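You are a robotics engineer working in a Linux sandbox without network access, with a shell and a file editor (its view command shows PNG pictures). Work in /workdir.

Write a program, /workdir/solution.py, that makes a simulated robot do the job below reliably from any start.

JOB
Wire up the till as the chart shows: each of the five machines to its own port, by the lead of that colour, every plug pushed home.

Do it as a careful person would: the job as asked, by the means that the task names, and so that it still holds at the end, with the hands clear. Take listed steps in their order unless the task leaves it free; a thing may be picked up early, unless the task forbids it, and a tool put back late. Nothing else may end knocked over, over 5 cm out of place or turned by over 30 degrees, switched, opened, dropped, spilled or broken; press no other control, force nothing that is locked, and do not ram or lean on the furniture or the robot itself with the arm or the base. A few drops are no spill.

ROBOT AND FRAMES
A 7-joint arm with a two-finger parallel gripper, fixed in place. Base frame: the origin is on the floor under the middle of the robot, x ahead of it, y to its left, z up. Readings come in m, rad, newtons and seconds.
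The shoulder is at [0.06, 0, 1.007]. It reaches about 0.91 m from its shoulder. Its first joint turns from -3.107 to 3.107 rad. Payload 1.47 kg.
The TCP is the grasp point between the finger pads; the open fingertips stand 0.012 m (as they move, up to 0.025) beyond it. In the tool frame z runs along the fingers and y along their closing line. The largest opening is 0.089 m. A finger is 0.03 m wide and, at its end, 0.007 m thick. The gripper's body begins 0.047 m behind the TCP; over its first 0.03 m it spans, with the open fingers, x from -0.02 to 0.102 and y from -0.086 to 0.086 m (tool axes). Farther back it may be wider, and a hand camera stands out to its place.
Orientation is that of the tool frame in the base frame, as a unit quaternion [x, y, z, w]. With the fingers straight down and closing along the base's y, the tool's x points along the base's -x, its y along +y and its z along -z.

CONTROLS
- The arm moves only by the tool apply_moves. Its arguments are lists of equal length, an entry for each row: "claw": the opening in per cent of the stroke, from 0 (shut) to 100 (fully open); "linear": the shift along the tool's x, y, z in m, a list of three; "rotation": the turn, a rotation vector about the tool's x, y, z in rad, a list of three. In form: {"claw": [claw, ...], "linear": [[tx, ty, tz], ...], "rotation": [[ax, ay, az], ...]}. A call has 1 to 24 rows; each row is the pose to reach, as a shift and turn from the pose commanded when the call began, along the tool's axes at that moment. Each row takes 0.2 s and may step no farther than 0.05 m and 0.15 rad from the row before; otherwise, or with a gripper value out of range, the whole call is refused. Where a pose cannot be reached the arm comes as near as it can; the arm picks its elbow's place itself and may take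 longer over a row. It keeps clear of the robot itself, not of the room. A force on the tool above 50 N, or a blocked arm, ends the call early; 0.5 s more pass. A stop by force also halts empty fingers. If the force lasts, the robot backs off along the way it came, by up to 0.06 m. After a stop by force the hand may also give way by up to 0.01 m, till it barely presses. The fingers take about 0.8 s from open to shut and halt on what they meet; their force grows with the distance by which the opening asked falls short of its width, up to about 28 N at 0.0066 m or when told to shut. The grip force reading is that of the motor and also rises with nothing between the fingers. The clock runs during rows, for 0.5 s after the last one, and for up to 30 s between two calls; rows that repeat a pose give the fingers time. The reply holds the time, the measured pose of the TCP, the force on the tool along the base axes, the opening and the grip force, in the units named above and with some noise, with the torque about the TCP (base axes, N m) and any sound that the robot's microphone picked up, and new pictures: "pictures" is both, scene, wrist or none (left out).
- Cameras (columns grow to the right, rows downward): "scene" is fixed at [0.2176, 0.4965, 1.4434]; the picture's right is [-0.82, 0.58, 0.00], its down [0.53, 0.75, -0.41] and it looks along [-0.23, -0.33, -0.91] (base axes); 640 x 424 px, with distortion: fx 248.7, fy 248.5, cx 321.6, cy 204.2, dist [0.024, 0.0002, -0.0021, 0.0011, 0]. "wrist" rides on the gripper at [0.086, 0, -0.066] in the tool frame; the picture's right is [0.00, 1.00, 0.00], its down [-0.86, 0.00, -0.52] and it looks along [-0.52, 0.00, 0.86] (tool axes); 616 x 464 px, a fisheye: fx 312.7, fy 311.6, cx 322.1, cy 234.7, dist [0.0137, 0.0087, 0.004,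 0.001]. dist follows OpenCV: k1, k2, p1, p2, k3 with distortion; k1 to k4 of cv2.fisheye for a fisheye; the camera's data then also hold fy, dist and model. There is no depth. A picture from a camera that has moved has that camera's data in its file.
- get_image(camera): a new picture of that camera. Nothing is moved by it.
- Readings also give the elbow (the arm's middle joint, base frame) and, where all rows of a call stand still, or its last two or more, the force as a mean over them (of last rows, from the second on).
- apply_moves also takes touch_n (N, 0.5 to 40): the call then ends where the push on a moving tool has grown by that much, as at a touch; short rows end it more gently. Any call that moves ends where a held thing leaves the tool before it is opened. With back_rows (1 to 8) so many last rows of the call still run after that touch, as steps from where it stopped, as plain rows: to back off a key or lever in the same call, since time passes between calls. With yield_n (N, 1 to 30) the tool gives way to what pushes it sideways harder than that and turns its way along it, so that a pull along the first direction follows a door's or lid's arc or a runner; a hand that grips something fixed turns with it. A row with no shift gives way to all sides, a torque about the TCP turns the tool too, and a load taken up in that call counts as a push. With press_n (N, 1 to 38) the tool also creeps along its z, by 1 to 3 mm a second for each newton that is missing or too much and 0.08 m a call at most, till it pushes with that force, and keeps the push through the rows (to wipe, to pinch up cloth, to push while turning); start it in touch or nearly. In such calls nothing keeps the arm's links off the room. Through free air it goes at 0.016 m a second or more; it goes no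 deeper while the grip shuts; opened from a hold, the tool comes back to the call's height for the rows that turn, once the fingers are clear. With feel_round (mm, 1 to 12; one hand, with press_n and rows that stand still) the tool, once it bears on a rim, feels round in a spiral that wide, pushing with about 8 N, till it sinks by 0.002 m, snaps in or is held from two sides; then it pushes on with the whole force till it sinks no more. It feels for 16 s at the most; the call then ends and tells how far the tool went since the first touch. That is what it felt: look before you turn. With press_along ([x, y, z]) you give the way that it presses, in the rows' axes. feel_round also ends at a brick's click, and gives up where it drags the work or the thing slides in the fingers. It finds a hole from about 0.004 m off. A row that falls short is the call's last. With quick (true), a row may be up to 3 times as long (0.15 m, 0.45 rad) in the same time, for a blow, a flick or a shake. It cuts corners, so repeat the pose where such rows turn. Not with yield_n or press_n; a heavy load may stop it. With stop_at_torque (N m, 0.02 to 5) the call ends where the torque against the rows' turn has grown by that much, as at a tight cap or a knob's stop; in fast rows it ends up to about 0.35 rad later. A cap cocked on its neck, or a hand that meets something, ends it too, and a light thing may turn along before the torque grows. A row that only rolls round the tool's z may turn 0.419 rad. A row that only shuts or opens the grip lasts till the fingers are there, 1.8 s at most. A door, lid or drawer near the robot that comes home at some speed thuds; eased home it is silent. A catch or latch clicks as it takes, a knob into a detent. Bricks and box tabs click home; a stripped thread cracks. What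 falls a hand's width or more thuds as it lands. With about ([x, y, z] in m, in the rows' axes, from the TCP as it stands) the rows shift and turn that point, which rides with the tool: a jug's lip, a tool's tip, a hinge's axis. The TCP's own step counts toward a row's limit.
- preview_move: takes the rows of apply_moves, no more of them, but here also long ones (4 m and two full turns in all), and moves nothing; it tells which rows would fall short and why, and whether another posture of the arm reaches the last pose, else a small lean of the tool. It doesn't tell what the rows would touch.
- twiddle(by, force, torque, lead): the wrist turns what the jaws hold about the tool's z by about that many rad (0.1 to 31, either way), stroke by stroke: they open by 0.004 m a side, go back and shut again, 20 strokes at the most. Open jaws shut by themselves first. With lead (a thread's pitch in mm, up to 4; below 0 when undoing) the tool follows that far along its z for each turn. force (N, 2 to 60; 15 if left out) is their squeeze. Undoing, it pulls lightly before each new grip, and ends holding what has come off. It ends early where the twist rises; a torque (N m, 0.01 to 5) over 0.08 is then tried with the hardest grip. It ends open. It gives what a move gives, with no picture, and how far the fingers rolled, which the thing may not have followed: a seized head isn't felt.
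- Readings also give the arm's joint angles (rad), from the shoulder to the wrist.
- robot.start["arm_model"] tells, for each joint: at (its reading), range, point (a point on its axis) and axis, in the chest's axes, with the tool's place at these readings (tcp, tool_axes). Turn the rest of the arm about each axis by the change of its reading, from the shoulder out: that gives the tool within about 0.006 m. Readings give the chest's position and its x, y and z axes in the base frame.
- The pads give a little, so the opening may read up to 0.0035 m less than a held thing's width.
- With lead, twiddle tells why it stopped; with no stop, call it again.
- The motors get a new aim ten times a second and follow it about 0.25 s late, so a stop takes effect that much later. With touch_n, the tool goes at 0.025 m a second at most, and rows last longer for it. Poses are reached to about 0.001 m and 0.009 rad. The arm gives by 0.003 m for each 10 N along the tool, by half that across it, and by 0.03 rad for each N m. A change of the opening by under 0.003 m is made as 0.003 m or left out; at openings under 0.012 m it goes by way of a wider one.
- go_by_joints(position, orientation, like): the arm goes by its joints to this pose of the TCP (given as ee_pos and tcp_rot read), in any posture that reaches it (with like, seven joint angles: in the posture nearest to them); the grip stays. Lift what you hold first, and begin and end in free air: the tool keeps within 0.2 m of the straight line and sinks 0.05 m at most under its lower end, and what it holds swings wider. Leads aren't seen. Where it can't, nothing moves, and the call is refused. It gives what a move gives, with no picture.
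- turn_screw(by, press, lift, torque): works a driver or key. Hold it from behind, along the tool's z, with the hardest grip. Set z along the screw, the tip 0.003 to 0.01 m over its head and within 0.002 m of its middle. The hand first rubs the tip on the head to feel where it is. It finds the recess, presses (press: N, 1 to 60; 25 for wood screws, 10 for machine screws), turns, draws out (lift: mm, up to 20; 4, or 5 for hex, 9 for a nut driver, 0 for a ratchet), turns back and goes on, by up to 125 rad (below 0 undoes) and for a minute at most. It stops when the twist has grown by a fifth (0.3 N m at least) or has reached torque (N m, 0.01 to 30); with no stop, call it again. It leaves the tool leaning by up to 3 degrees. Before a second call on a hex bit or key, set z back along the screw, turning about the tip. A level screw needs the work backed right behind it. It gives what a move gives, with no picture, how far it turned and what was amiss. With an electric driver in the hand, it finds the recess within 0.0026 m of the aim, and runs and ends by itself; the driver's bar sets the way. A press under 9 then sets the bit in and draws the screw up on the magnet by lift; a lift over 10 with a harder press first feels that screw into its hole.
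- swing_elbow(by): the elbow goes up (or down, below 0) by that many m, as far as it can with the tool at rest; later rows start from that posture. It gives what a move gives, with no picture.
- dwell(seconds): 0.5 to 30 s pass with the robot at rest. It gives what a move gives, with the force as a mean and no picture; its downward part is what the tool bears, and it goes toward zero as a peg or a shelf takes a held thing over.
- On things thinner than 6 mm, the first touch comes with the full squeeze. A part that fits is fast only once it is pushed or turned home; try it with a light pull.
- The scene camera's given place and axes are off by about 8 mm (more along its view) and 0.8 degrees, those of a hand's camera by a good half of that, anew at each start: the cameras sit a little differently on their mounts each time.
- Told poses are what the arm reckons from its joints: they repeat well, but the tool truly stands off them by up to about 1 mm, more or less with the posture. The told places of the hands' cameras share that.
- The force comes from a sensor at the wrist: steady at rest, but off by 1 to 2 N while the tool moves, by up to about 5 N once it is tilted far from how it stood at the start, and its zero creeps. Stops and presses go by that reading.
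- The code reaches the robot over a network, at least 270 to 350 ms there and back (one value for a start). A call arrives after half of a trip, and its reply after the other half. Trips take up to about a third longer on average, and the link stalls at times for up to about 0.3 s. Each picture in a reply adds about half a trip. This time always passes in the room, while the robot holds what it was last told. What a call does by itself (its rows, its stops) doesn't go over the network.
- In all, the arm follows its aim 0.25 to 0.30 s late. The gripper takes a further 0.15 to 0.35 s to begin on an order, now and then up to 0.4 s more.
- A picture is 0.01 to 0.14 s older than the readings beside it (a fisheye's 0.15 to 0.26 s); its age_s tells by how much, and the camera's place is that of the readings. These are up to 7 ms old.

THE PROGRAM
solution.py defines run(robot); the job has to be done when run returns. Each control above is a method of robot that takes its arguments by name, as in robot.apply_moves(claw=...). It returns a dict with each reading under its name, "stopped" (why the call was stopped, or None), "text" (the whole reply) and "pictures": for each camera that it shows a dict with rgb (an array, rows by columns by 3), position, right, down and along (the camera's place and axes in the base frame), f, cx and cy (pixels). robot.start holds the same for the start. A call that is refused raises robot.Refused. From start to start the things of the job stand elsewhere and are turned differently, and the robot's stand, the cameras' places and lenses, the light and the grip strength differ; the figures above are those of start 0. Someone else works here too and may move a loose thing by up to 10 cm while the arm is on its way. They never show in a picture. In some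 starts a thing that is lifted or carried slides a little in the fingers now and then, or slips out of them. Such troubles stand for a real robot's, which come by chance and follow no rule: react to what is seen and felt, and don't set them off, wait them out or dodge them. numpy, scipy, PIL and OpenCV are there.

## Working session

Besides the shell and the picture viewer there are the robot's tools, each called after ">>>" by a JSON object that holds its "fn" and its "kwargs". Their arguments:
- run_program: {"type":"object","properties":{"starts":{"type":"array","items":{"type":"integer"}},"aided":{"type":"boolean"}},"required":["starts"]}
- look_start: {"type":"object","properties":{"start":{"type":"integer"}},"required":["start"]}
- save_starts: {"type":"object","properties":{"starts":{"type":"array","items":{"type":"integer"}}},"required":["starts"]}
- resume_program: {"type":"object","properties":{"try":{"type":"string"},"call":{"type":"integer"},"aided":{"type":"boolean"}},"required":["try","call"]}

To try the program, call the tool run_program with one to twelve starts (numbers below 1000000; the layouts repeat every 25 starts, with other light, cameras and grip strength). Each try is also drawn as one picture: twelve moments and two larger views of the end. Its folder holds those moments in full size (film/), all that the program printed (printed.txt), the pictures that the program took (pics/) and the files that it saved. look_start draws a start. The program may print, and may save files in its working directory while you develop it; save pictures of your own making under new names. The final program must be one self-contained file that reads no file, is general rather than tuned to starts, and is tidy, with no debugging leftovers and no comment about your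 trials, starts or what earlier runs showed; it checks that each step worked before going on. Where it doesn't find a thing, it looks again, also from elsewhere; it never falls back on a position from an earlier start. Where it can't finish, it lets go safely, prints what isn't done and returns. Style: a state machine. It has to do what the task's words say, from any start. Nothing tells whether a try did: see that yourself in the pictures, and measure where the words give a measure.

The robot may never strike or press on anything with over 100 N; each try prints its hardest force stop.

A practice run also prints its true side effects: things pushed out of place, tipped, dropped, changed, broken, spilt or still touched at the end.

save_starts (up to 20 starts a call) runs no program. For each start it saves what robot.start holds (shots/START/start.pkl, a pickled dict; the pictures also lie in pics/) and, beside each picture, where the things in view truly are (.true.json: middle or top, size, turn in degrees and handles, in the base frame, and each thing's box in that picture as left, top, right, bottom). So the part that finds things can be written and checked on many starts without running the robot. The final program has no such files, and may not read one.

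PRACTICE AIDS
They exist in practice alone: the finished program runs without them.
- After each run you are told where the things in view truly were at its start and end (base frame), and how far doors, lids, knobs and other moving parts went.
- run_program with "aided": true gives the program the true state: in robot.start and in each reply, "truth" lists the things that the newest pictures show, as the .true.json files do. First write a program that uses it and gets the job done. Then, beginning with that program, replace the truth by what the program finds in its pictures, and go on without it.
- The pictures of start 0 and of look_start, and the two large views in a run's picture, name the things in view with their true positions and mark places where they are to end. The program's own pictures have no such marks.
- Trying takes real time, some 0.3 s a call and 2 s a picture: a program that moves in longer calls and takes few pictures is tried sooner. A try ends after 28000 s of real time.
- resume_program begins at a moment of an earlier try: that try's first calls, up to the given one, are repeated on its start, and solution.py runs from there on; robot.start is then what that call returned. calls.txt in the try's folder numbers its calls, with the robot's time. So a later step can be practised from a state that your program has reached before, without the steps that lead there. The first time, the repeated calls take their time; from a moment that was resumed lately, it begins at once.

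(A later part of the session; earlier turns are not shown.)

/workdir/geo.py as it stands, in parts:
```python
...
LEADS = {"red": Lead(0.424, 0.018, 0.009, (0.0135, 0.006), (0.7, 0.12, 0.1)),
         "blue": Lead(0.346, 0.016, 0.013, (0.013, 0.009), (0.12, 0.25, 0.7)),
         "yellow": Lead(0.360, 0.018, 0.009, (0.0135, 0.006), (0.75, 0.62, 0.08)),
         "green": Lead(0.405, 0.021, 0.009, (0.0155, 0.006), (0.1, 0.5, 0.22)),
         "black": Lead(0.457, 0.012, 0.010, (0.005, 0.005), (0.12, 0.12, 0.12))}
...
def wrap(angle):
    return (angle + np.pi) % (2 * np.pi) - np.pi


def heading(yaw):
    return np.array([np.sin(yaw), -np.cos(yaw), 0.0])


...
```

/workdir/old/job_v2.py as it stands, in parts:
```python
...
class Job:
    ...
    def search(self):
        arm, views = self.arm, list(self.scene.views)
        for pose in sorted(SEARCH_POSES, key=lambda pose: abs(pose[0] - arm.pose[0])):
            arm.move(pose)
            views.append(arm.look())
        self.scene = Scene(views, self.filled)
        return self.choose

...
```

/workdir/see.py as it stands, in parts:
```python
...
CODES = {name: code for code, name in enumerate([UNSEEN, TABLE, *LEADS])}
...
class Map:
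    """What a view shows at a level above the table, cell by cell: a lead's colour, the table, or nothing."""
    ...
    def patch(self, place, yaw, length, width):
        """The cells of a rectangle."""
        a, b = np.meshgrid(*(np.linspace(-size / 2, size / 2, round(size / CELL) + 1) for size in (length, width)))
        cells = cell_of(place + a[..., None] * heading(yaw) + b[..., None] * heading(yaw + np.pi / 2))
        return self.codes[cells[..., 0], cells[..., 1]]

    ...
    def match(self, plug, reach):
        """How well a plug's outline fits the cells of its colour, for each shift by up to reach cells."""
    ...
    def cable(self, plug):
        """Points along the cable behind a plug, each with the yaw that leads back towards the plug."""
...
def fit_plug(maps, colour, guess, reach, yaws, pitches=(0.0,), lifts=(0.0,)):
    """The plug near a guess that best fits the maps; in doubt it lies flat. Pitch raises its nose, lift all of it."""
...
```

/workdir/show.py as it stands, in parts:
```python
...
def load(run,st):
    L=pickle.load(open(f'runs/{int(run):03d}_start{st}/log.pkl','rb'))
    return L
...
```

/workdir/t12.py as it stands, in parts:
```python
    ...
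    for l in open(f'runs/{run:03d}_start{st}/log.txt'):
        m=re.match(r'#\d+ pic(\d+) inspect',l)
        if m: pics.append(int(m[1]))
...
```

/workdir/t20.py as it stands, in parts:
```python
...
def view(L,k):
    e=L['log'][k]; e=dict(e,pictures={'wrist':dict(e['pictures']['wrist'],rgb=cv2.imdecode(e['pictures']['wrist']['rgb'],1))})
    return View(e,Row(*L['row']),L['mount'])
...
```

```bash
cd /workdir && sed -n 1,420p job.py
```

```text
# ---------------------------------------------------------------- the job

LOOKOUT = np.array([0.0, 0.22, 0.30, 2.6, -0.1, 0.0])
CALIBRATION_POSES = np.array([(0.2, 0.11, 0.15, 2.4, -0.3, 0.0), (-0.2, 0.11, 0.15, 2.0, -0.3, 0.0), (0.18, 0.16, 0.14, 0.0, 0.5, -0.3),
                              (0.05, 0.11, 0.14, -2.0, -0.3, 0.0), (-0.1, 0.11, 0.18, -2.0, 0.3, 0.3)])
SURVEY_POSES = [pose_placing(CAMERA, np.array([s, 0.07, 0.31]), 0.0, 0.18) for s in (0.19, -0.19)]
CLOSE_POSES = [pose_placing(CAMERA, np.array([s, 0.055, 0.22]), 0.0, 0.25) for s in (0.25, 0.0, -0.25)]
CARRY_HEIGHT = 0.064
LOW_GRIP, HIGH_GRIP = 0.0012, 0.0042    # the fingertips over the table; the high grip clears a cable that lies there
MOST_LEAN = 0.55
# Where the plug is offered to its socket, in turn.
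OFFERS = 0.001 * np.array([(0, 0, 1), (0, 0, -1.5), (0, 0, 3.5), (2.5, 0, 1), (-2.5, 0, 1), (0, 0, -4), (0, 0, 6)])
# Pushes: newtons, how much higher the hand strains and how much farther it leans. A tilted plug goes home once it is straight.
LIGHT_PUSH, FIRM_PUSH, HARD_PUSH = (10, 0.0, 0.0), (18, 0.001, 0.01), (28, 0.0, 0.04)
NOSE_RAISING, NOSE_LOWERING = [(20, 0.0, 0.1), (22, -0.002, 0.19)], [(20, 0.006, -0.03), (22, 0.011, -0.04)]
FLUSH_GAP, HOME_GAP = 0.002, 0.003      # a plug that seems to stand out farther is pushed again, or counts as not home
TRIES_IN_A_ROW, MOST_TRIES = 7, 28
Pinch = namedtuple("Pinch", "pose opening behind")


def held_point(lean):
    """Where a plug's middle is to lie in the leaning hand: the fingers hold it low and leave its front free."""
    R = tool_axes(0.0, lean, 0.0)
    toe, heel = R @ [FINGER_WIDTH / 2, 0, FINGER_TIP], R @ [-FINGER_WIDTH / 2, 0, FINGER_TIP]
    return R.T @ [0.0, toe[1] + 0.010, heel[2] + PLUG_HEIGHT / 2 - LOW_GRIP]


def at_height(place, height):
    return np.r_[place[:2], height]


class Job:
    """The state machine: each state is a method that gives the next state."""

    def __init__(self, robot):
        self.robot, self.arm = robot, Arm(robot)
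        self.tries = Counter()
        self.port_views = []      # the views to which the row is fitted
        self.scene = None         # the latest survey
        self.filled = set()       # the ports that a plug may be in
        self.snapped = set()      # those in which it was heard to snap
        self.port = None          # the port in hand
        self.plug = None          # the loose plug that is meant for it
        self.table = None         # the map round that plug
        self.lean = None          # how far the hand leans to hold that plug
        self.held = None          # where that plug's middle lies in the hand
        self.steps = []           # what has been done about the port in hand
        self.checks = Counter()   # how often each port has been checked since the last work on a lead
        self.pushed = set()       # the ports whose plugs had a push in those checks

    def attempt(self, what, most):
        self.tries[what] += 1
        return self.tries[what] <= most

    @property
    def lead(self):
        return LEADS[self.port.colour]

    @property
    def anchor(self):
        """Where the lead leaves the port of its other end."""
        return port_place(partner(self.port)) + OUT * 0.05

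    @property
    def opening(self):
        return self.lead.width + 0.010

    def holds(self, width):
        return self.arm.claw == 0 and -0.002 < self.arm.reply["grip_width"] - width < 0.0012

    def holds_plug(self):
        return self.holds(self.lead.width)

    def last_steps(self, *steps):
        return tuple(self.steps[-len(steps):]) == steps

    def pose_holding(self, place, yaw, roll=0.0):
        return pose_placing(self.held, place, yaw, self.lean, roll)

    def pose_in_air(self, place, yaw):
        return self.pose_holding(at_height(place, CARRY_HEIGHT), yaw)

    def pose_in_port(self, gap):
        return self.pose_holding(port_place(self.port) + OUT * (PLUG_LENGTH / 2 + gap), 0.0)

    def plug_is_crowded(self):
        return self.table.crowded(self.plug.colour, self.plug.place, self.plug.yaw, 0.044, self.lead.width)

    def pick_pose(self, lean, grip=LOW_GRIP):
        plug = self.plug
        pose = pose_placing(held_point(lean), plug.place, self.arm.unwound(plug.yaw, plug.place), lean + plug.pitch)
        return raised(pose, 0.0, grip)

    def distance_wanted(self):
        """How far from the machines the plug has to lie for the hand to take it, wherever that is along the row."""
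        points = hand_points(self.pick_pose(self.port.lean), self.opening)
        return self.plug.place[1] - points[points[:, 2] < 0.14, 1].min() + 0.015

    # Getting the bearings.

    def find_row(self):
        """Looks for the coloured ports from high up: where the first picture shows them, then all round."""
        arm = self.arm
        first = spot_row(View(self.robot.start, BASE, arm.mount))
        around = [Row(0.6 * np.cos(yaw), 0.6 * np.sin(yaw), USUAL_TABLE_HEIGHT, yaw) for yaw in (0.8, 0.0, -0.8, -1.6, 1.6)]
        for arm.row in [row for row in [first[0], *around] if row]:
            try:
                arm.jump(shifted(LOOKOUT, OUT * 0.02 * self.tries["fit"]))
            except self.robot.Refused:
                continue
            view = arm.look()
            view.place(BASE, arm.mount)
            arm.row, score = max(spot_row(view), first, key=lambda found: found[1])
            if score > 4.5:
                return self.fit_row
        return self.finish

    def fit_row(self):
        """Fits the row's place and the camera's mount to close views of the ports."""
        arm = self.arm
        for pose in CALIBRATION_POSES:
            arm.move(shifted(pose, OUT * 0.02 * self.tries["fit"]))
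            self.port_views.append(arm.look())
        fit = calibrate(self.port_views, arm.row, arm.mount, 0.01, (0.02, 0.006, 0.003))
        if not fit:
            arm.move(shifted(arm.pose, UP * 0.12))
            return self.find_row if self.attempt("fit", 2) else self.finish
        arm.row, arm.mount = fit
        self.look_over_table()
        return self.feel_table

    def feel_table(self):
        """Touches a bare spot of the table to learn its height."""
        arm = self.arm
        spot = self.scene.table.free_spot(np.array([0.1 * self.tries["feel"], 0.15]))
        pose = pose_placing(np.array([0, 0, FINGER_TIP]), spot, 0.0)
        arm.aim_fingers(0.0)
        arm.move(shifted(pose, UP * 0.1), shifted(pose, UP * 0.02))
        touched = not arm.move(shifted(pose, -UP * 0.005), step=0.002, touch_n=2)
        rise = arm.pose[2] - pose[2] + 0.0004
        arm.move(shifted(pose, UP * 0.1))
        if touched and abs(rise) < 0.0025:
            row = Row(*(arm.row.origin + UP * rise), arm.row.yaw)
            arm.row, arm.mount = calibrate(self.port_views, row, arm.mount, 1e-5, (0.003,)) or (row, arm.mount)
        elif self.attempt("feel", 2):
            self.look_over_table()
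            return self.feel_table
        return self.survey

    # Deciding what to do next.

    def look_over_table(self):
        arm = self.arm
        near, far = sorted(SURVEY_POSES, key=lambda pose: abs(pose[0] - arm.pose[0]))
        arm.aim_fingers(STROKE)
        arm.move(near)
        first = arm.look()
        arm.jump(far)
        self.scene = Scene([first, arm.look()], self.filled)

    def survey(self):
        self.look_over_table()
        return self.choose

    def look_closer(self):
        arm, views = self.arm, list(self.scene.views)
        for pose in sorted(CLOSE_POSES, key=lambda pose: abs(pose[0] - arm.pose[0])):
            arm.move(pose)
            views.append(arm.look())
        self.scene = Scene(views, self.filled)
        return self.choose

    def open_ports(self):
        return [port for port in PORTS if port not in self.snapped or self.scene.gaps.get(port, np.inf) > HOME_GAP]

    def doubtful_ports(self):
        """The ports whose plugs seem home, but have yet to have their last push or don't look flush."""
        return [port for port in PORTS if port not in self.open_ports() and self.checks[port] < 3
                and (port not in self.pushed or self.scene.gaps[port] > FLUSH_GAP)]

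    def count_empty(self, port):
        self.filled.discard(port)
        self.snapped.discard(port)

    def choose(self):
        """Finishes a lead that is begun, else takes the one nearest to the machines; the machine's end comes first."""
        scene, looked_closer = self.scene, len(self.scene.views) > len(SURVEY_POSES)

        def rank(port):
            out = np.mean([plug.place[1] for plug in scene.loose[port.colour]] or 1.0)
            return self.tries[port] // TRIES_IN_A_ROW, port != self.port, scene.free_ends(port.colour), out

        ports = [port for port in self.open_ports() if self.tries[port] < MOST_TRIES]
        waiting = [partner(port) for port in ports if port.machine != "till" and self.tries[port] < MOST_TRIES / 2]
        port = min((port for port in ports if port not in waiting), key=rank, default=None)
        if not looked_closer and (not port or port in self.filled or len(scene.loose[port.colour]) < scene.free_ends(port.colour)):
            return self.look_closer
        if not port:
            return self.check if self.doubtful_ports() else self.finish
        self.tries[port] += 1
        self.checks, self.pushed = Counter(), set()
        if port != self.port:
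            self.port, self.steps = port, []
        if port in self.filled:
            return self.regrip
        if not scene.loose[port.colour]:
            return self.put_off
        self.plug = max(scene.loose[port.colour], key=lambda plug: plug.place[0] * (port.s - partner(port).s))
        return self.inspect

    def put_off(self):
        """Leaves this port till the other leads have had their turn."""
        self.tries[self.port] += -self.tries[self.port] % TRIES_IN_A_ROW
        return self.survey

    def inspect(self):
        """Looks at the plug from close by."""
        arm, colour = self.arm, self.port.colour
        for _ in range(3):
            expected, above = self.plug, shifted(self.pick_pose(self.port.lean), UP * 0.1)
            above[1] = max(above[1], 0.10)
            arm.move(above)
            self.table = self.scene.map_of(arm.look())
            plugs = [plug for plug in self.table.plugs(colour) if distance(plug.place, expected.place) < 0.12]
            if not plugs:
                return self.survey
            plug = self.plug = max(plugs, key=lambda plug: plug.score - 4 * distance(plug.place, expected.place))
            if distance(plug.place, expected.place) < 0.02 and abs(wrap(plug.yaw - expected.yaw)) < 0.4:
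                break
        # A second view, from one side, shows whether the cable holds the plug tilted.
        aside = min((shifted(above, heading(plug.yaw + np.pi / 2) * side) for side in (0.11, -0.11)),
                    key=lambda pose: distance(pose, np.array([0.0, 0.2])) + 10 * max(0.10 - pose[1], 0.0))
        arm.move(aside)
        self.plug = fit_plug([self.table, self.scene.map_of(arm.look())], colour, plug.place, 4,
                             plug.yaw + np.arange(-0.12, 0.13, 0.03), np.arange(-0.48, 0.25, 0.06), (0.0, 0.003))
        self.table.fill_in(self.scene.table)
        return self.judge_room

    def judge_room(self):
        """Decides whether the hand can take the plug where it lies, or how to make room first."""
        plug, pinch = self.plug, self.pinch()
        leans = [lean for lean in np.arange(self.port.lean, MOST_LEAN + 0.01, 0.14)
                 if clearance(self.pick_pose(lean), self.opening, self.scene.obstacles()) > 0.003]
        if not leans:
            can_rake = self.rake_pose() is not None and not self.last_steps("rake", "rake", "rake")
            if can_rake and (not pinch or pinch.behind > 0.07 or self.last_steps("tug", "tug")):
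                return self.rake
            return self.tug if pinch else self.put_off
        self.lean = leans[0]
        # A high grip gets past a cable beside the plug, but in a hand that leans far it is too weak.
        beside_plug = any(0.01 < distance(plug.place, other.place) < 0.042 for plugs in self.scene.loose.values() for other in plugs)
        hemmed_in = self.plug_is_crowded() and (beside_plug or self.table.hidden(plug) or self.lean > 0.25)
        if pinch and (self.last_steps("fumble") or hemmed_in and not self.last_steps("tug", "tug")):
            return self.tug
        return self.put_off if self.last_steps("fumble", "fumble") else self.pick

    # Making room round a plug.

    def rake_pose(self):
        """A pose with the shut fingers between the cable and the machines, or None."""
        obstacles = self.scene.obstacles()
        for place, yaw in self.table.cable(self.plug)[3:14]:
            side, edge = np.copysign(1.0, np.sin(yaw)), np.array([place[0], max(place[1] - 0.010, 0.017), 0.0015])
            for roll in np.arange(0.0, 0.8, 0.05) if place[1] - edge[1] > 0.003 and abs(np.sin(yaw)) > 0.6 else []:
                pose = pose_placing(np.array([0, -side * FINGER_THICKNESS, FINGER_TIP]), edge, side * np.pi / 2, 0.0, -side * roll)
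                way = [shifted(pose, -tool_axes(*pose[3:])[:, 2] * back) for back in (0.0, 0.03)]
                if min(clearance(step, 0.0, obstacles) for step in way) > 0.002:
                    return pose
        return None

    def rake(self):
        """Sweeps the cable, and the plug with it, away from the machines."""
        arm, pose = self.arm, self.rake_pose()
        back = -tool_axes(*pose[3:])[:, 2]
        self.steps.append("rake")
        arm.aim_fingers(0.0)
        arm.move(shifted(pose, back * 0.1 + OUT * 0.02), shifted(pose, back * 0.03))
        arm.move(pose, step=0.004, touch_n=3)
        arm.move(shifted(arm.pose, OUT * (max(self.distance_wanted() - self.plug.place[1], 0.02) + 0.012)), step=0.005, touch_n=4)
        arm.move(shifted(arm.pose, UP * 0.12))
        return self.survey

    def pinch(self):
        """Where the fingers have room to take the lead, as near to the plug as may be; or None."""
        plug, lead, obstacles = self.plug, self.lead, self.scene.obstacles()
        spots = [(place, yaw, 0.003, PLUG_LENGTH / 2 + n * CABLE_STEP) for n, (place, yaw) in enumerate(self.table.cable(plug)[3:], 4)]
        if not self.last_steps("fumble") and not self.table.hidden(plug):
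            nose = (PLUG_LENGTH + FINGER_WIDTH) / 2 + 0.002
            spots.insert(6, (plug.place + heading(plug.yaw) * nose, plug.yaw, lead.socket[0] - 0.002, -nose))
            spots.insert(0, (plug.place, plug.yaw, lead.width, 0.0))
        for place, yaw, width, behind in spots:
            margin = 0.016 + 0.012 * (self.tries["miss"] % 3) if behind > 0 else 0.004
            if behind < lead.length - 0.15 and not self.table.crowded(plug.colour, place, yaw, FINGER_WIDTH + margin, width):
                pose = pose_placing(np.array([0, 0, FINGER_TIP]), at_height(place, 0.0006), self.arm.unwound(yaw, place))
                if clearance(pose, width + 0.010, obstacles) > 0.003:
                    return Pinch(pose, width + 0.010, behind)
        return None

    def tug(self):
        """Pinches the lead and moves the plug to where it has room. Drawing the cable back first frees a covered plug."""
        arm, plug, (pose, opening, behind) = self.arm, self.plug, self.pinch()
        draw = -heading(pose[3]) * 0.04 * (behind > 0)
        self.steps.append("tug")

        def leaves_slack(shift):
            spans = [distance(pose[:3] + move, self.anchor) for move in (shift, 0.0)]
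            return partner(self.port) not in self.scene.gaps or spans[0] <= max(spans[1], self.lead.length - behind - 0.10)

        spot = self.table.free_spot(plug.place + draw, plug.colour, leaves_slack(GRID - plug.place) & (GRID[..., 1] > self.distance_wanted()))
        draw = draw * leaves_slack(draw)
        arm.aim_fingers(opening)
        arm.move(shifted(pose, UP * 0.1), shifted(pose, UP * 0.025))
        arm.move(pose, step=0.004, touch_n=3)
        arm.set_fingers(0.0)
        if arm.reply["grip_width"] > 0.001:
            end = shifted(pose, at_height(spot - plug.place, 0.0))
            way = [shifted(pose, draw + UP * 0.003), shifted(pose, draw + UP * 0.025), shifted(end, UP * 0.025)]
            arm.move(*[step for step in way if clearance(step, opening, self.scene.obstacles()) > 0.002] or [pose], touch_n=4)
            arm.move(shifted(arm.pose, -UP * (arm.pose[2] - pose[2] - 0.002)), step=0.004, touch_n=3)
        else:
            self.tries["miss"] += 1
        arm.set_fingers(opening)
        arm.move(shifted(arm.pose, UP * 0.1))
        return self.survey

    # Taking a plug to its port.

    def pick(self):
        arm, pose = self.arm, self.pick_pose(self.lean, HIGH_GRIP if self.plug_is_crowded() else LOW_GRIP)
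        arm.aim_fingers(self.opening)
        arm.move(shifted(pose, UP * 0.1), shifted(pose, UP * 0.025))
        arm.move(pose, step=0.004, touch_n=3)
        if arm.pose[2] < self.pick_pose(self.lean)[2] + 0.005 and distance(arm.pose, pose) < 0.003:
            arm.set_fingers(0.0)
            if self.holds_plug() or self.holds(PLUG_HEIGHT):
                p, R = arm.tool
                self.held = R.T @ (self.plug.place - p) * [1, 0, 1]
                self.steps.append("pick")
                return self.carry if self.holds_plug() else self.lay_down
            arm.set_fingers(self.opening)
        self.steps.append("fumble")
        arm.move(shifted(pose, UP * 0.1))
        return self.survey

    def carry(self):
        arm, port, place = self.arm, self.port, self.plug.place
        start, yaw = arm.pose, arm.pose[3]
        clear = OUT * max(0.065 - place[1], 0.0)
        way = [shifted(start, clear + UP * 0.015), self.pose_in_air(place + clear, yaw)]
        others = [plug.place for plug in self.scene.loose[port.colour] if distance(plug.place, place) > 0.12]
        if others and port.machine != "till":
            # Drawing the lead out first leaves its other end lying before its port, not behind other leads.
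            span = np.sqrt(self.lead.length ** 2 - (CARRY_HEIGHT - PLUG_HEIGHT / 2) ** 2 - (0.22 - max(others[0][1], 0.12)) ** 2)
            place = np.array([np.clip(partner(port).s + np.copysign(span, port.s), -0.44, 0.40), 0.22, 0.0])
            yaw = arm.unwound(yaw_of(place - others[0]), place)
            way.append(self.pose_in_air(place, yaw))
        before = shifted(self.pose_in_port(self.lead.nose + 0.008), OFFERS[0])
        way += [self.pose_in_air(np.array([(place[0] + port.s) / 2, max(0.1, place[1] / 2 + 0.02)]), 0.3 * yaw),
                shifted(before, UP * (CARRY_HEIGHT - PORT_HEIGHT))]
        if not arm.move(*way, touch_n=6):
            return self.lay_down
        arm.raise_elbow()
        return self.find_socket if arm.move(before, step=0.004, touch_n=5) and self.holds_plug() else self.lay_down

    def push(self, *pushes):
        """Makes these pushes in turn till the plug snaps in, and tells whether it did."""
        last_rise = last_tilt = 0.0
        for newtons, rise, tilt in pushes:
            goal = shifted(tilted(self.arm.pose, port_place(self.port), tilt - last_tilt), UP * (rise - last_rise))
            last_rise, last_tilt = rise, tilt
            if self.holds_plug() and self.arm.push(newtons, goal):
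                self.snapped.add(self.port)
                return True
        return False

    def find_socket(self):
        """Offers the plug to the socket till it slides in under a light push."""
        arm = self.arm
        self.filled.add(self.port)
        for offer in OFFERS:
            arm.move(shifted(self.pose_in_port(self.lead.nose + 0.005), offer), step=0.004, touch_n=12)
            arm.move(shifted(self.pose_in_port(0.0), offer), step=0.002, touch_n=3)
            if not self.holds_plug():
                break
            mouth = arm.pose
            if self.push(LIGHT_PUSH):
                return self.let_go
            if mouth[1] - arm.pose[1] > 0.0015:
                return self.push_home
            arm.move(shifted(arm.pose, OUT * 0.012), step=0.004, touch_n=12)
        return self.draw_out

    def push_home(self):
        """Pushes harder till the plug snaps in. One that went in with the hand high is likely to point down."""
        high = self.arm.pose[2] > self.pose_in_port(0.0)[2] + 0.0003
        rocking = NOSE_RAISING + NOSE_LOWERING if high else NOSE_LOWERING + NOSE_RAISING
        return self.let_go if self.push(FIRM_PUSH, *rocking, HARD_PUSH) else self.draw_out

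    def grip_in_port(self):
        """Takes hold of the plug that sits in the port, and tells whether that worked."""
        arm = self.arm
        self.lean, self.held = self.port.lean, held_point(self.port.lean)
        pose = self.pose_in_port(max(self.scene.gaps.get(self.port, 0.0), 0.0))
        arm.aim_fingers(self.lead.width + 0.016)
        arm.move(shifted(pose, UP * 0.08 + OUT * 0.05), shifted(pose, UP * 0.025))
        if arm.move(pose, step=0.004, touch_n=3):
            arm.set_fingers(0.0)
            if arm.reply["grip_width"] < SLEEVE_WIDTH:
                self.count_empty(self.port)
        return self.holds_plug()

    def regrip(self):
        """Pushes again at a plug that stands out of its port. One that has snapped before may go home in silence."""
        if not self.grip_in_port():
            return self.let_go
        if self.port not in self.snapped or self.last_steps("shove"):
            return self.push_home
        self.steps.append("shove")
```

```bash
cd /workdir && sed -n 421,900p job.py
```

```text
        self.push(FIRM_PUSH)
        return self.let_go

    def draw_out(self):
        """Takes a plug that didn't snap out of its port, to begin afresh."""
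        for _ in range(3):
            if self.arm.pose[1] < self.pose_in_port(self.lead.nose + 0.006)[1]:
                self.arm.move(shifted(self.arm.pose, OUT * 0.02), step=0.004)
        if self.holds_plug():
            self.count_empty(self.port)
        return self.lay_down

    def let_go(self):
        arm = self.arm
        arm.set_fingers(self.lead.width + 0.008)
        arm.move(shifted(arm.pose, UP * 0.018 + OUT * 0.015), shifted(arm.pose, UP * 0.06 + OUT * 0.04))
        return self.survey

    def lay_down(self):
        """Lays a held plug on a free spot, with its lead drawn out behind it. One that lay on its side is rolled over."""
        arm, rolls = self.arm, []
        if self.holds(PLUG_HEIGHT) and not self.holds_plug():
            self.tries["roll"] += 1
            rolls = [0.9, -0.9] if self.tries["roll"] % 2 else [-0.9, 0.9]
        if arm.reply["grip_width"] > 0.001:
            here, slack = arm.pose, self.lead.length - distance(GRID, self.anchor)
            yaws = arm.unwound(yaw_of(GRID - self.anchor), GRID)
            spot = self.scene.table.free_spot(here, self.port.colour, (slack > 0.09) & (slack < 0.16) & (abs(yaws - here[3]) < 2.2))
            yaw = yaws[tuple(cell_of(spot))]
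            poses = [raised(self.pose_holding(at_height(spot, PLUG_HEIGHT / 2), yaw, roll), self.opening, 0.002) for roll in rolls + [0.0]]
            pose = next((pose for pose in poses if clearance(pose, self.opening, self.scene.obstacles()) > 0.005), poses[-1])
            if arm.move(self.pose_in_air(here[:3] + OUT * 0.02, here[3]), self.pose_in_air(spot, yaw), touch_n=6):
                arm.move(shifted(pose, UP * 0.03))
            arm.move(shifted(arm.pose, UP * (pose[2] - arm.pose[2])), step=0.004, touch_n=3)
        arm.set_fingers(self.opening)
        arm.move(shifted(arm.pose, -tool_axes(*arm.pose[3:])[:, 2] * 0.03 + UP * 0.01), shifted(arm.pose, UP * 0.09 + OUT * 0.02))
        return self.survey

    # Ending.

    def check(self):
        """Gives every plug one more push, since a pull at its cable may have drawn it out by less than the pictures show."""
        for self.port in self.doubtful_ports():
            self.checks[self.port] += 1
            if self.grip_in_port():
                self.push(FIRM_PUSH, *(NOSE_RAISING + NOSE_LOWERING if self.port in self.pushed else []))
                self.pushed.add(self.port)
            self.let_go()
        self.steps = []
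        return self.survey

    def recover(self):
        """Goes on after a call that the robot refused."""
        if not self.scene or not self.attempt("refusal", 8):
            return self.finish
        return self.lay_down if self.port and self.holds_plug() else self.survey

    def finish(self):
        if self.port and self.holds_plug():
            self.arm.set_fingers(self.opening)
        for port in self.open_ports():
            print(f"Not done: the {port.colour} lead is not home in the {port.machine}.")
        if not self.open_ports():
            print("All five machines are wired to the till.")


def run(robot):
    job = Job(robot)
    state = job.find_row
    while state:
        try:
            state = state()
        except robot.Refused:
            state = job.recover
```

```bash
cd /workdir && cat t20.py && cat t21.py && cat pr.sh cl.sh verdict.py && ls runs | tail -8 && ls runs/021* | head -30
```

```text
import pickle,sys
exec(open('geo.py').read()); exec(open('see.py').read())
PAL=np.array([(90,90,90),(200,200,190),(0,0,255),(255,80,0),(0,220,255),(0,160,0),(0,0,0)],np.uint8)
def view(L,k):
    e=L['log'][k]; e=dict(e,pictures={'wrist':dict(e['pictures']['wrist'],rgb=cv2.imdecode(e['pictures']['wrist']['rgb'],1))})
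    return View(e,Row(*L['row']),L['mount'])
def panel(v,c,colour,label,w=60,h=40,z=3):
    m=Map(v); i,j=cell_of(np.array(c))
    S,D=np.meshgrid(c[0]-np.arange(-w*z,w*z)*0.001/z,c[1]+np.arange(-h*z,h*z)*0.001/z)
    G=np.stack([S,D,0*S+0.006],-1)
    im=v.sample(v.rgb,G,cv2.INTER_CUBIC)[...,::-1].copy(); im=(255*(im/255.)**0.7).astype(np.uint8)
    cs=cell_of(G); cm=PAL[m.codes[cs[...,0],cs[...,1]]]
    txt=' '.join('%d,%d,%d|%.2f'%(*(p.place[:2]*1000),np.degrees(p.yaw),p.score) for p in m.plugs(colour) if distance(p.place,np.array(c))<0.06)
    cv2.putText(im,label+' '+txt,(5,15),0,0.45,(0,0,255),1)
    return np.vstack([im,cm])
if __name__=='__main__':
    L=pickle.load(open(f'runs/{int(sys.argv[1]):03d}_start{sys.argv[2]}/log.pkl','rb')); c=[float(x)/1000 for x in sys.argv[4].split(',')]
    cv2.imwrite('v/k.png',np.hstack([panel(view(L,int(k)),c,sys.argv[3],k) for k in sys.argv[5:]]))
import sys
exec(open('t20.py').read().split("if __name__")[0])
ims=[]
for a in sys.argv[1:]:
    r,s,k,cx,cy=a.split(',')
    L=pickle.load(open(f'runs/{int(r):03d}_start{s}/log.pkl','rb'))
    v=view(L,int(k)); w,h,z=220,90,1.5; c=(float(cx)/1000,float(cy)/1000)
    S,D=np.meshgrid(c[0]-np.arange(-w*z,w*z)*0.001/z,c[1]+np.arange(-h*z,h*z)*0.001/z)
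    im=v.sample(v.rgb,np.stack([S,D,0*S+0.006],-1),cv2.INTER_CUBIC)[...,::-1].copy(); cv2.putText(im,a,(5,15),0,0.5,(0,0,255),1); ims.append(im)
if len(ims)%2: ims.append(0*im)
cv2.imwrite('v/k.png',np.vstack([np.hstack(ims[i:i+2]) for i in range(0,len(ims),2)]))
#!/bin/bash
cat /workdir/runs/$(printf %03d $1)_start$2/log.txt
#!/bin/bash
# compact log: cl.sh RUN START
./pr.sh $1 $2 | grep -v 'look_over_table' | awk '/^   TRUE/{if($0==last)next; last=$0} {print}' | sed -E 's/ row \[.*//; s/ q3 [-0-9.]+ q4 [-0-9.]+ q7 [-0-9.]+//; s/stopped in row/r/; s/it sank and bears again, or is held from two sides/sank/; s/, /,/g; s/-0\.0([],])/0\1/g' | grep -v -e 'the tool went' -e 'stops so far'
"""Usage: python verdict.py RUN : per-start list of notable log events"""
import glob,sys,re
for d in sorted(glob.glob('runs/%03d_*'%int(sys.argv[1]))):
    t=open(d+'/log.txt').read()
    gaps=[l for l in t.split('\n') if 'GAPS' in l][-1].split('GAPS')[1].split('row')[0]
    g=[float(x.split(':')[1]) for x in gaps.split()]
    print(d[5:],'n',len(g),'maxgap',max(g),{k:t.count(k) for k in ("robot's body",'left the tool','pop','thud','REFUSED','Traceback','draw_out (','regrip (') if k in t},'checks',len(re.findall(r'push/push/check',t)))
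021_start5007
021_start5011
021_start5014
021_start5015
021_start5018
021_start5019
022_start124
023_start124
runs/021_start120:
calls.txt
film
film.png
log.pkl
log.txt
pics
printed.txt
solution.py

runs/021_start121:
calls.txt
film
film.png
log.pkl
log.txt
pics
printed.txt
solution.py

runs/021_start122:
calls.txt
film
film.png
log.pkl
log.txt
pics
printed.txt
solution.py
```

```bash
cd /workdir && ./pr.sh 21 5019 | grep -n -E "=====|SEEN|pic" | sed -n 60,140p | cut -c1-260
```

```text
127:===== pick ('scanner', 'red') red(148,226,101|0.86 h9 t80)
128:#99 pick t225 [137.4, 223.8, 60.9] [1.77, 0.38, -0.0] F [0.3, 1.3, -0.6] w28.1 q3 -0.10 q4 2.57 q7 -1.90   
129:#100 pick t227 [137.4, 224.3, 34.5] [1.78, 0.37, 0.0] F [0.2, 0.8, -0.7] w28.1 q3 -0.08 q4 2.56 q7 -1.98 touch_n=3  
130:#101 set_fingers/pick t229 [137.2, 224.3, 34.6] [1.78, 0.37, 0.0] F [0.2, 0.9, -0.8] w18.0 q3 -0.08 q4 2.56 q7 -1.98   
131:===== carry ('scanner', 'red') red(148,226,101|0.86 h9 t80)
137:===== find_socket ('scanner', 'red') red(148,226,101|0.86 h9 t80)
141:===== push_home ('scanner', 'red') red(148,226,101|0.86 h9 t80)
144:===== let_go ('scanner', 'red') red(148,226,101|0.86 h9 t80)
148:#113 pic28 look_over_table/survey
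150:#115 pic29 look_over_table/survey
151:   SEEN red(-13,136,-76|0.81) yel(-266,261,-96|0.94) yel(91,222,83|0.90) gre(183,128,86|0.85) gre(-220,178,-96|0.84) bla(-363,169,-91|0.84) bla(84,112,56|0.71) GAPS scan/red:0.8 till/blu:-0.5 prin/blu:-0.2 row [0.3647 0.4553 0.74  ] 
152:===== inspect ('till', 'red') red(-13,136,-76|0.81)
154:#117 pic30 inspect
156:#119 pic31 inspect
157:===== pick ('till', 'red') red(-12,136,-76|0.74)
158:#120 pick t284 [-1.8, 138.3, 57.0] [-1.34, 0.2, 0.0] F [0.4, -0.7, -0.3] w28.1 q3 0.68 q4 2.42 q7 2.08   
159:#121 pick t287 [-2.4, 137.7, 33.0] [-1.34, 0.2, 0.0] F [0.3, 0.1, 1.5] w28.1 q3 0.63 q4 2.41 q7 2.16 touch_n=3 STOP stopped in row 8: touch 
160:#122 set_fingers/pick t289 [-2.4, 137.3, 33.3] [-1.34, 0.2, 0.0] F [0.0, -0.2, 1.3] w18.0 q3 0.63 q4 2.41 q7 2.16   
161:===== carry ('till', 'red') red(-12,136,-76|0.74)
164:===== find_socket ('till', 'red') red(-12,136,-76|0.74)
172:===== push_home ('till', 'red') red(-12,136,-76|0.74)
175:===== let_go ('till', 'red') red(-12,136,-76|0.74)
179:#136 pic32 look_over_table/survey
181:#138 pic33 look_over_table/survey
182:   SEEN yel(-266,261,-95|0.95) yel(90,222,83|0.92) gre(-216,178,-93|0.93) gre(188,147,80|0.85) bla(-258,145,-121|0.86) bla(114,103,-31|0.61) GAPS scan/red:1.1 till/blu:0.3 till/red:1.1 prin/blu:0.0 row [0.3647 0.4553 0.74  ] 
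183:===== inspect ('battery', 'black') bla(-258,145,-121|0.86)
185:#140 pic34 inspect
187:#142 pic35 inspect
188:===== pick ('battery', 'black') bla(-258,145,-121|0.89)
189:#143 pick t337 [-248.1, 138.3, 54.5] [-2.12, 0.3, 0.0] F [0.4, -0.7, -0.6] w22.1 q3 0.38 q4 2.31 q7 2.31   
190:#144 pick t339 [-248.1, 139.0, 29.8] [-2.12, 0.3, 0.0] F [0.4, -1.3, -0.5] w22.1 q3 0.35 q4 2.32 q7 2.37 touch_n=3  
191:#145 set_fingers/pick t342 [-247.9, 139.3, 29.9] [-2.12, 0.3, 0.0] F [0.2, -1.0, -0.4] w12.0 q3 0.36 q4 2.31 q7 2.36   
192:===== carry ('battery', 'black') bla(-258,145,-121|0.89)
196:===== find_socket ('battery', 'black') bla(-258,145,-121|0.89)
200:===== push_home ('battery', 'black') bla(-258,145,-121|0.89)
203:===== let_go ('battery', 'black') bla(-258,145,-121|0.89)
207:#156 pic36 look_over_table/survey
209:#158 pic37 look_over_table/survey
210:   SEEN yel(-266,261,-96|0.94) yel(90,222,84|0.90) gre(-208,179,-98|0.93) gre(196,135,88|0.84) bla(2,131,99|0.79) GAPS batt/bla:-0.5 scan/red:0.8 prin/blu:-0.1 till/red:0.9 till/blu:-0.5 row [0.3647 0.4553 0.74  ] 
211:===== inspect ('till', 'black') bla(2,131,99|0.79)
213:#160 pic38 inspect
216:#163 pic39 inspect
219:#166 pic40 inspect
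221:#168 pic41 inspect
222:===== pick ('till', 'black') bla(-14,129,-88|0.54)
223:#169 pick t412 [-7.3, 160.2, 129.5] [-0.61, 0.11, 0.0] F [0.2, 0.1, 0.0] w21.6 q3 0.27 q4 2.54 q7 0.95   
224:#170 pick t415 [-5.4, 129.1, 56.0] [-1.54, 0.12, -0.0] F [0.2, -0.1, -0.2] w21.6 q3 0.33 q4 2.39 q7 2.06   
225:#171 pick t417 [-7.0, 129.1, 31.0] [-1.54, 0.12, -0.0] F [0.4, -0.3, -0.1] w21.6 q3 0.30 q4 2.40 q7 2.10 touch_n=3  
226:#172 set_fingers/pick t420 [-7.0, 129.1, 31.2] [-1.54, 0.12, -0.0] F [0.4, -0.2, 0.1] w12.0 q3 0.31 q4 2.40 q7 2.10   
227:===== carry ('till', 'black') bla(-14,129,-88|0.54)
230:===== find_socket ('till', 'black') bla(-14,129,-88|0.54)
234:===== push_home ('till', 'black') bla(-14,129,-88|0.54)
241:===== draw_out ('till', 'black') bla(-14,129,-88|0.54)
244:===== lay_down ('till', 'black') bla(-14,129,-88|0.54)
251:#192 pic42 look_over_table/survey
253:#194 pic43 look_over_table/survey
254:   SEEN yel(-266,261,-96|0.94) yel(91,222,83|0.91) gre(-207,179,-99|0.93) gre(196,135,88|0.84) bla(-67,82,-95|0.57) GAPS batt/bla:0.0 scan/red:1.0 prin/blu:-0.2 till/red:1.1 till/blu:-0.5 row [0.3647 0.4553 0.74  ] 
255:===== inspect ('till', 'black') bla(-67,82,-95|0.57)
257:#196 pic44 inspect
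260:#199 pic45 inspect
262:#201 pic46 inspect
263:===== pick ('till', 'black') bla(-54,75,91|0.63)
264:#202 pick t495 [-62.1, 75.4, 52.5] [1.6, 0.12, 0.0] F [0.3, 0.3, -0.8] w22.1 q3 -0.11 q4 2.26 q7 -1.75   
265:#203 pick t497 [-61.6, 74.3, 38.7] [1.6, 0.12, 0.0] F [0.6, 0.6, 0.5] w22.3 q3 -0.10 q4 2.26 q7 -1.76 touch_n=3 STOP stopped in row 6: touch 
266:#204 pick t498 [-62.4, 75.7, 128.0] [1.6, 0.12, -0.0] F [0.4, 0.5, -0.3] w22.1 q3 -0.11 q4 2.22 q7 -1.67   
268:#206 pic47 look_over_table/survey
270:#208 pic48 look_over_table/survey
271:   SEEN yel(-266,261,-96|0.94) yel(91,222,83|0.90) gre(-207,178,-96|0.92) gre(195,135,86|0.83) bla(-61,80,103|0.52) GAPS batt/bla:-0.2 scan/red:0.9 prin/blu:-0.2 till/red:0.9 till/blu:-0.5 row [0.3647 0.4553 0.74  ] 
272:===== inspect ('till', 'black') bla(-61,80,103|0.52)
274:#210 pic49 inspect
276:#212 pic50 inspect
277:===== tug ('till', 'black') bla(-54,75,91|0.64)
284:#219 pic51 look_over_table/survey
286:#221 pic52 look_over_table/survey
287:   SEEN yel(-266,261,-96|0.94) yel(90,222,83|0.91) gre(-207,179,-99|0.92) gre(195,135,88|0.83) bla(-67,87,-95|0.60) GAPS batt/bla:-0.5 scan/red:0.9 prin/blu:0.0 till/red:1.1 till/blu:-0.5 row [0.3647 0.4553 0.74  ] 
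288:===== inspect ('till', 'black') bla(-67,87,-95|0.60)
290:#223 pic53 inspect
293:#226 pic54 inspect
295:#228 pic55 inspect
296:===== pick ('till', 'black') bla(-52,79,93|0.64)
297:#229 pick t552 [-60.0, 78.8, 52.6] [1.63, 0.12, -0.0] F [0.4, 0.4, 0.0] w22.1 q3 -0.11 q4 2.27 q7 -1.77   
```

```bash
cd /workdir && python t20.py 21 5019 black 0,131 37 38 39 40 41
```

```text
(no output)
```

View /workdir/v/k.png

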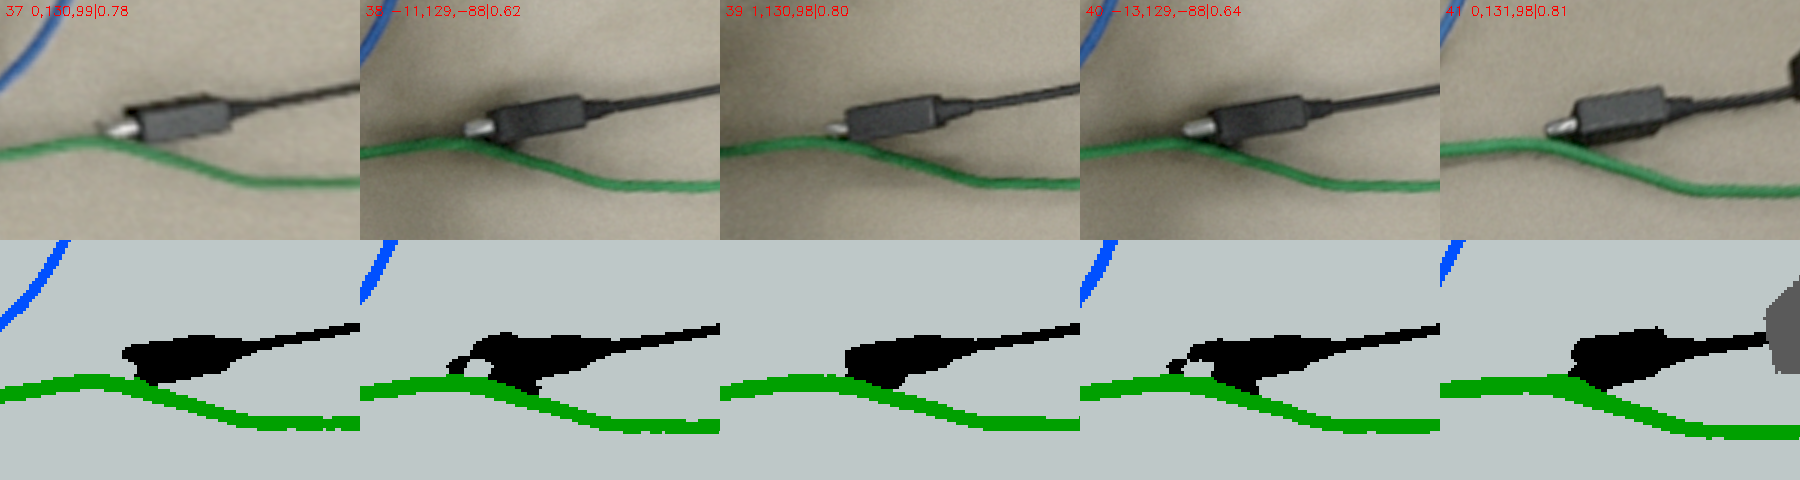

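```bash
cd /workdir && mkdir -p old && for f in geo see arm job; do cp $f.py old/${f}_021.py; done
cat > t22.py <<'EOF'
"""direction margins over logged inspections"""
import glob,re,time,sys
exec(open('t20.py').read().split("if __name__")[0])
NAMES={c[:3]:c for c in LEADS}
def head_pen(m,plug):
    codes=m.patch(plug.place+heading(plug.yaw)*0.036,plug.yaw,0.012,0.014)
    return (codes==CODES[plug.colour]).mean()
out=[]
for d in sorted(glob.glob('runs/%03d_*'%int(sys.argv[1]))):
    L=pickle.load(open(d+'/log.pkl','rb')); lines=open(d+'/log.txt').read().split('\n')
    for i,l in enumerate(lines):
        if l.startswith('===== inspect'):
            pics=[];j=i+1
            while not lines[j].startswith('=====') and 'look_over' not in lines[j]:
                m=re.match(r'#\d+ pic(\d+) inspect',lines[j])
                if m: pics.append(int(m.group(1)))
                j+=1
            if len(pics)<2 or not lines[j].startswith('====='): continue
            f=lambda s:re.search(r'(\w{3})\((-?\d+),(-?\d+),(-?\d+)\|([\d.]+)',s).groups()
            e,r=f(l),f(lines[j]); c=NAMES[e[0]]
            maps=[Map(view(L,k)) for k in pics[-2:]]
            p=np.array([int(r[1]),int(r[2]),0])/1000; y=np.radians(int(r[3]))
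            a,b=(fit_plug(maps,c,p,16,y+o+np.arange(-0.24,0.25,0.06)) for o in (0,np.pi))
            ha,hb=(np.mean([head_pen(m,q) for m in maps]) for q in (a,b))
            ca,cb=(max(len(m.cable(q)) for m in maps) for q in (a,b))
            flag='FLIP' if b.score>a.score else 'close' if a.score-b.score<0.15 else ''
            if abs(wrap(y-np.radians(int(e[3]))))>1: flag+=' surveydiff'
            out.append(a.score-b.score)
            if flag or ha>0.05: print(d[5:],pics,c,e[1:],r[1:],'same %.2f h%.2f c%d flip %.2f h%.2f c%d'%(a.score,ha,ca,b.score,hb,cb),flag,flush=True)
print(len(out),np.percentile(out,[0,5,25,50]).round(2))
EOF
(time python t22.py 21 > v/a.txt 2>&1 &  python t22.py 19 > v/b.txt 2>&1; wait); cat v/a.txt v/b.txt
```

```text
021_start124 [50, 51] black ('-233', '66', '98', '0.60') ('-232', '68', '99', '0.58') same 0.54 h0.31 c5 flip 0.78 h0.00 c32 FLIP
021_start124 [197, 198] red ('398', '94', '71', '0.66') ('405', '92', '69', '0.78') same 0.78 h0.00 c23 flip 0.64 h0.17 c5 close
021_start124 [206, 207] black ('-15', '58', '33', '0.64') ('-15', '58', '31', '0.71') same 0.70 h0.11 c14 flip 0.47 h0.11 c5 
021_start5019 [38, 39, 40, 41] black ('2', '131', '99', '0.79') ('-14', '129', '-88', '0.54') same 0.58 h0.26 c5 flip 0.76 h0.03 c43 FLIP surveydiff
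021_start5019 [44, 45, 46] black ('-67', '82', '-95', '0.57') ('-54', '75', '91', '0.63') same 0.63 h0.00 c44 flip 0.53 h0.36 c5 close surveydiff
021_start5019 [49, 50] black ('-61', '80', '103', '0.52') ('-54', '75', '91', '0.64') same 0.64 h0.00 c46 flip 0.55 h0.16 c5 close
021_start5019 [53, 54, 55] black ('-67', '87', '-95', '0.60') ('-52', '79', '93', '0.64') same 0.64 h0.00 c47 flip 0.50 h0.08 c5 close surveydiff
021_start5019 [58, 59] black ('-62', '84', '105', '0.56') ('-52', '79', '91', '0.63') same 0.62 h0.00 c46 flip 0.51 h0.10 c5 close
021_start5019 [62, 63, 64] black ('-69', '88', '-98', '0.63') ('-52', '80', '93', '0.63') same 0.63 h0.00 c46 flip 0.51 h0.16 c5 close surveydiff
021_start5019 [67, 68, 69] black ('-65', '87', '-95', '0.62') ('-52', '80', '91', '0.61') same 0.61 h0.00 c44 flip 0.52 h0.30 c5 close surveydiff
021_start5019 [105, 106] black ('-60', '95', '114', '0.52') ('-56', '89', '103', '0.52') same 0.52 h0.00 c22 flip 0.38 h0.16 c5 close
021_start5019 [109, 110] black ('-56', '94', '105', '0.52') ('-56', '87', '99', '0.55') same 0.54 h0.00 c45 flip 0.43 h0.24 c5 close
021_start5019 [113, 114] black ('-57', '91', '105', '0.56') ('-55', '90', '99', '0.56') same 0.56 h0.00 c45 flip 0.42 h0.27 c5 close
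021_start5019 [117, 118] black ('-56', '89', '99', '0.49') ('-56', '91', '101', '0.54') same 0.54 h0.00 c46 flip 0.44 h0.33 c5 close
021_start5019 [121, 122] black ('-71', '90', '-89', '0.47') ('-72', '90', '-88', '0.46') same 0.46 h0.25 c5 flip 0.44 h0.00 c27 close
021_start5019 [125, 126, 127] black ('-53', '91', '101', '0.56') ('-72', '90', '-86', '0.47') same 0.46 h0.28 c5 flip 0.46 h0.00 c28 FLIP surveydiff
021_start5019 [134, 135, 136, 137] black ('-65', '85', '-119', '0.48') ('-52', '79', '86', '0.55') same 0.55 h0.00 c31 flip 0.42 h0.29 c5 close surveydiff
021_start5019 [144, 145, 146, 147] black ('-50', '90', '99', '0.55') ('-41', '94', '78', '0.51') same 0.45 h0.00 c24 flip 0.31 h0.03 c5 close
021_start5019 [161, 162] black ('-41', '101', '76', '0.51') ('-43', '103', '78', '0.51') same 0.46 h0.00 c6 flip 0.39 h0.03 c5 close
021_start5019 [165, 166] black ('-41', '106', '108', '0.53') ('-45', '110', '90', '0.54') same 0.49 h0.00 c40 flip 0.41 h0.14 c5 close
021_start5019 [190, 191, 192] black ('-104', '77', '-114', '0.56') ('-94', '65', '71', '0.63') same 0.63 h0.00 c49 flip 0.53 h0.30 c5 close surveydiff
021_start5019 [195, 196, 197] black ('-104', '77', '-116', '0.57') ('-93', '65', '71', '0.66') same 0.66 h0.00 c49 flip 0.54 h0.30 c5 close surveydiff
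021_start5019 [200, 201, 202] black ('-102', '78', '-116', '0.58') ('-92', '66', '69', '0.66') same 0.66 h0.00 c50 flip 0.55 h0.29 c5 close surveydiff
021_start5019 [205, 206, 207] black ('-103', '78', '-114', '0.55') ('-92', '66', '71', '0.66') same 0.66 h0.00 c49 flip 0.55 h0.28 c5 close surveydiff
021_start5019 [210, 211, 212] black ('-102', '79', '-116', '0.54') ('-91', '67', '69', '0.66') same 0.66 h0.00 c49 flip 0.54 h0.28 c5 close surveydiff
021_start5019 [215, 216, 217] black ('-101', '79', '-116', '0.54') ('-90', '67', '69', '0.67') same 0.66 h0.00 c49 flip 0.55 h0.28 c5 close surveydiff
210 [-0.23  0.11  0.27  0.33]
019_start117 [22, 23, 24] black ('-445', '168', '78', '0.71') ('-448', '168', '-98', '0.89') same 0.89 h0.00 c33 flip 0.63 h0.33 c5  surveydiff
161 [0.2  0.25 0.31 0.33]
real	0m52.564s
user	0m51.539s
sys	0m0.984s
```

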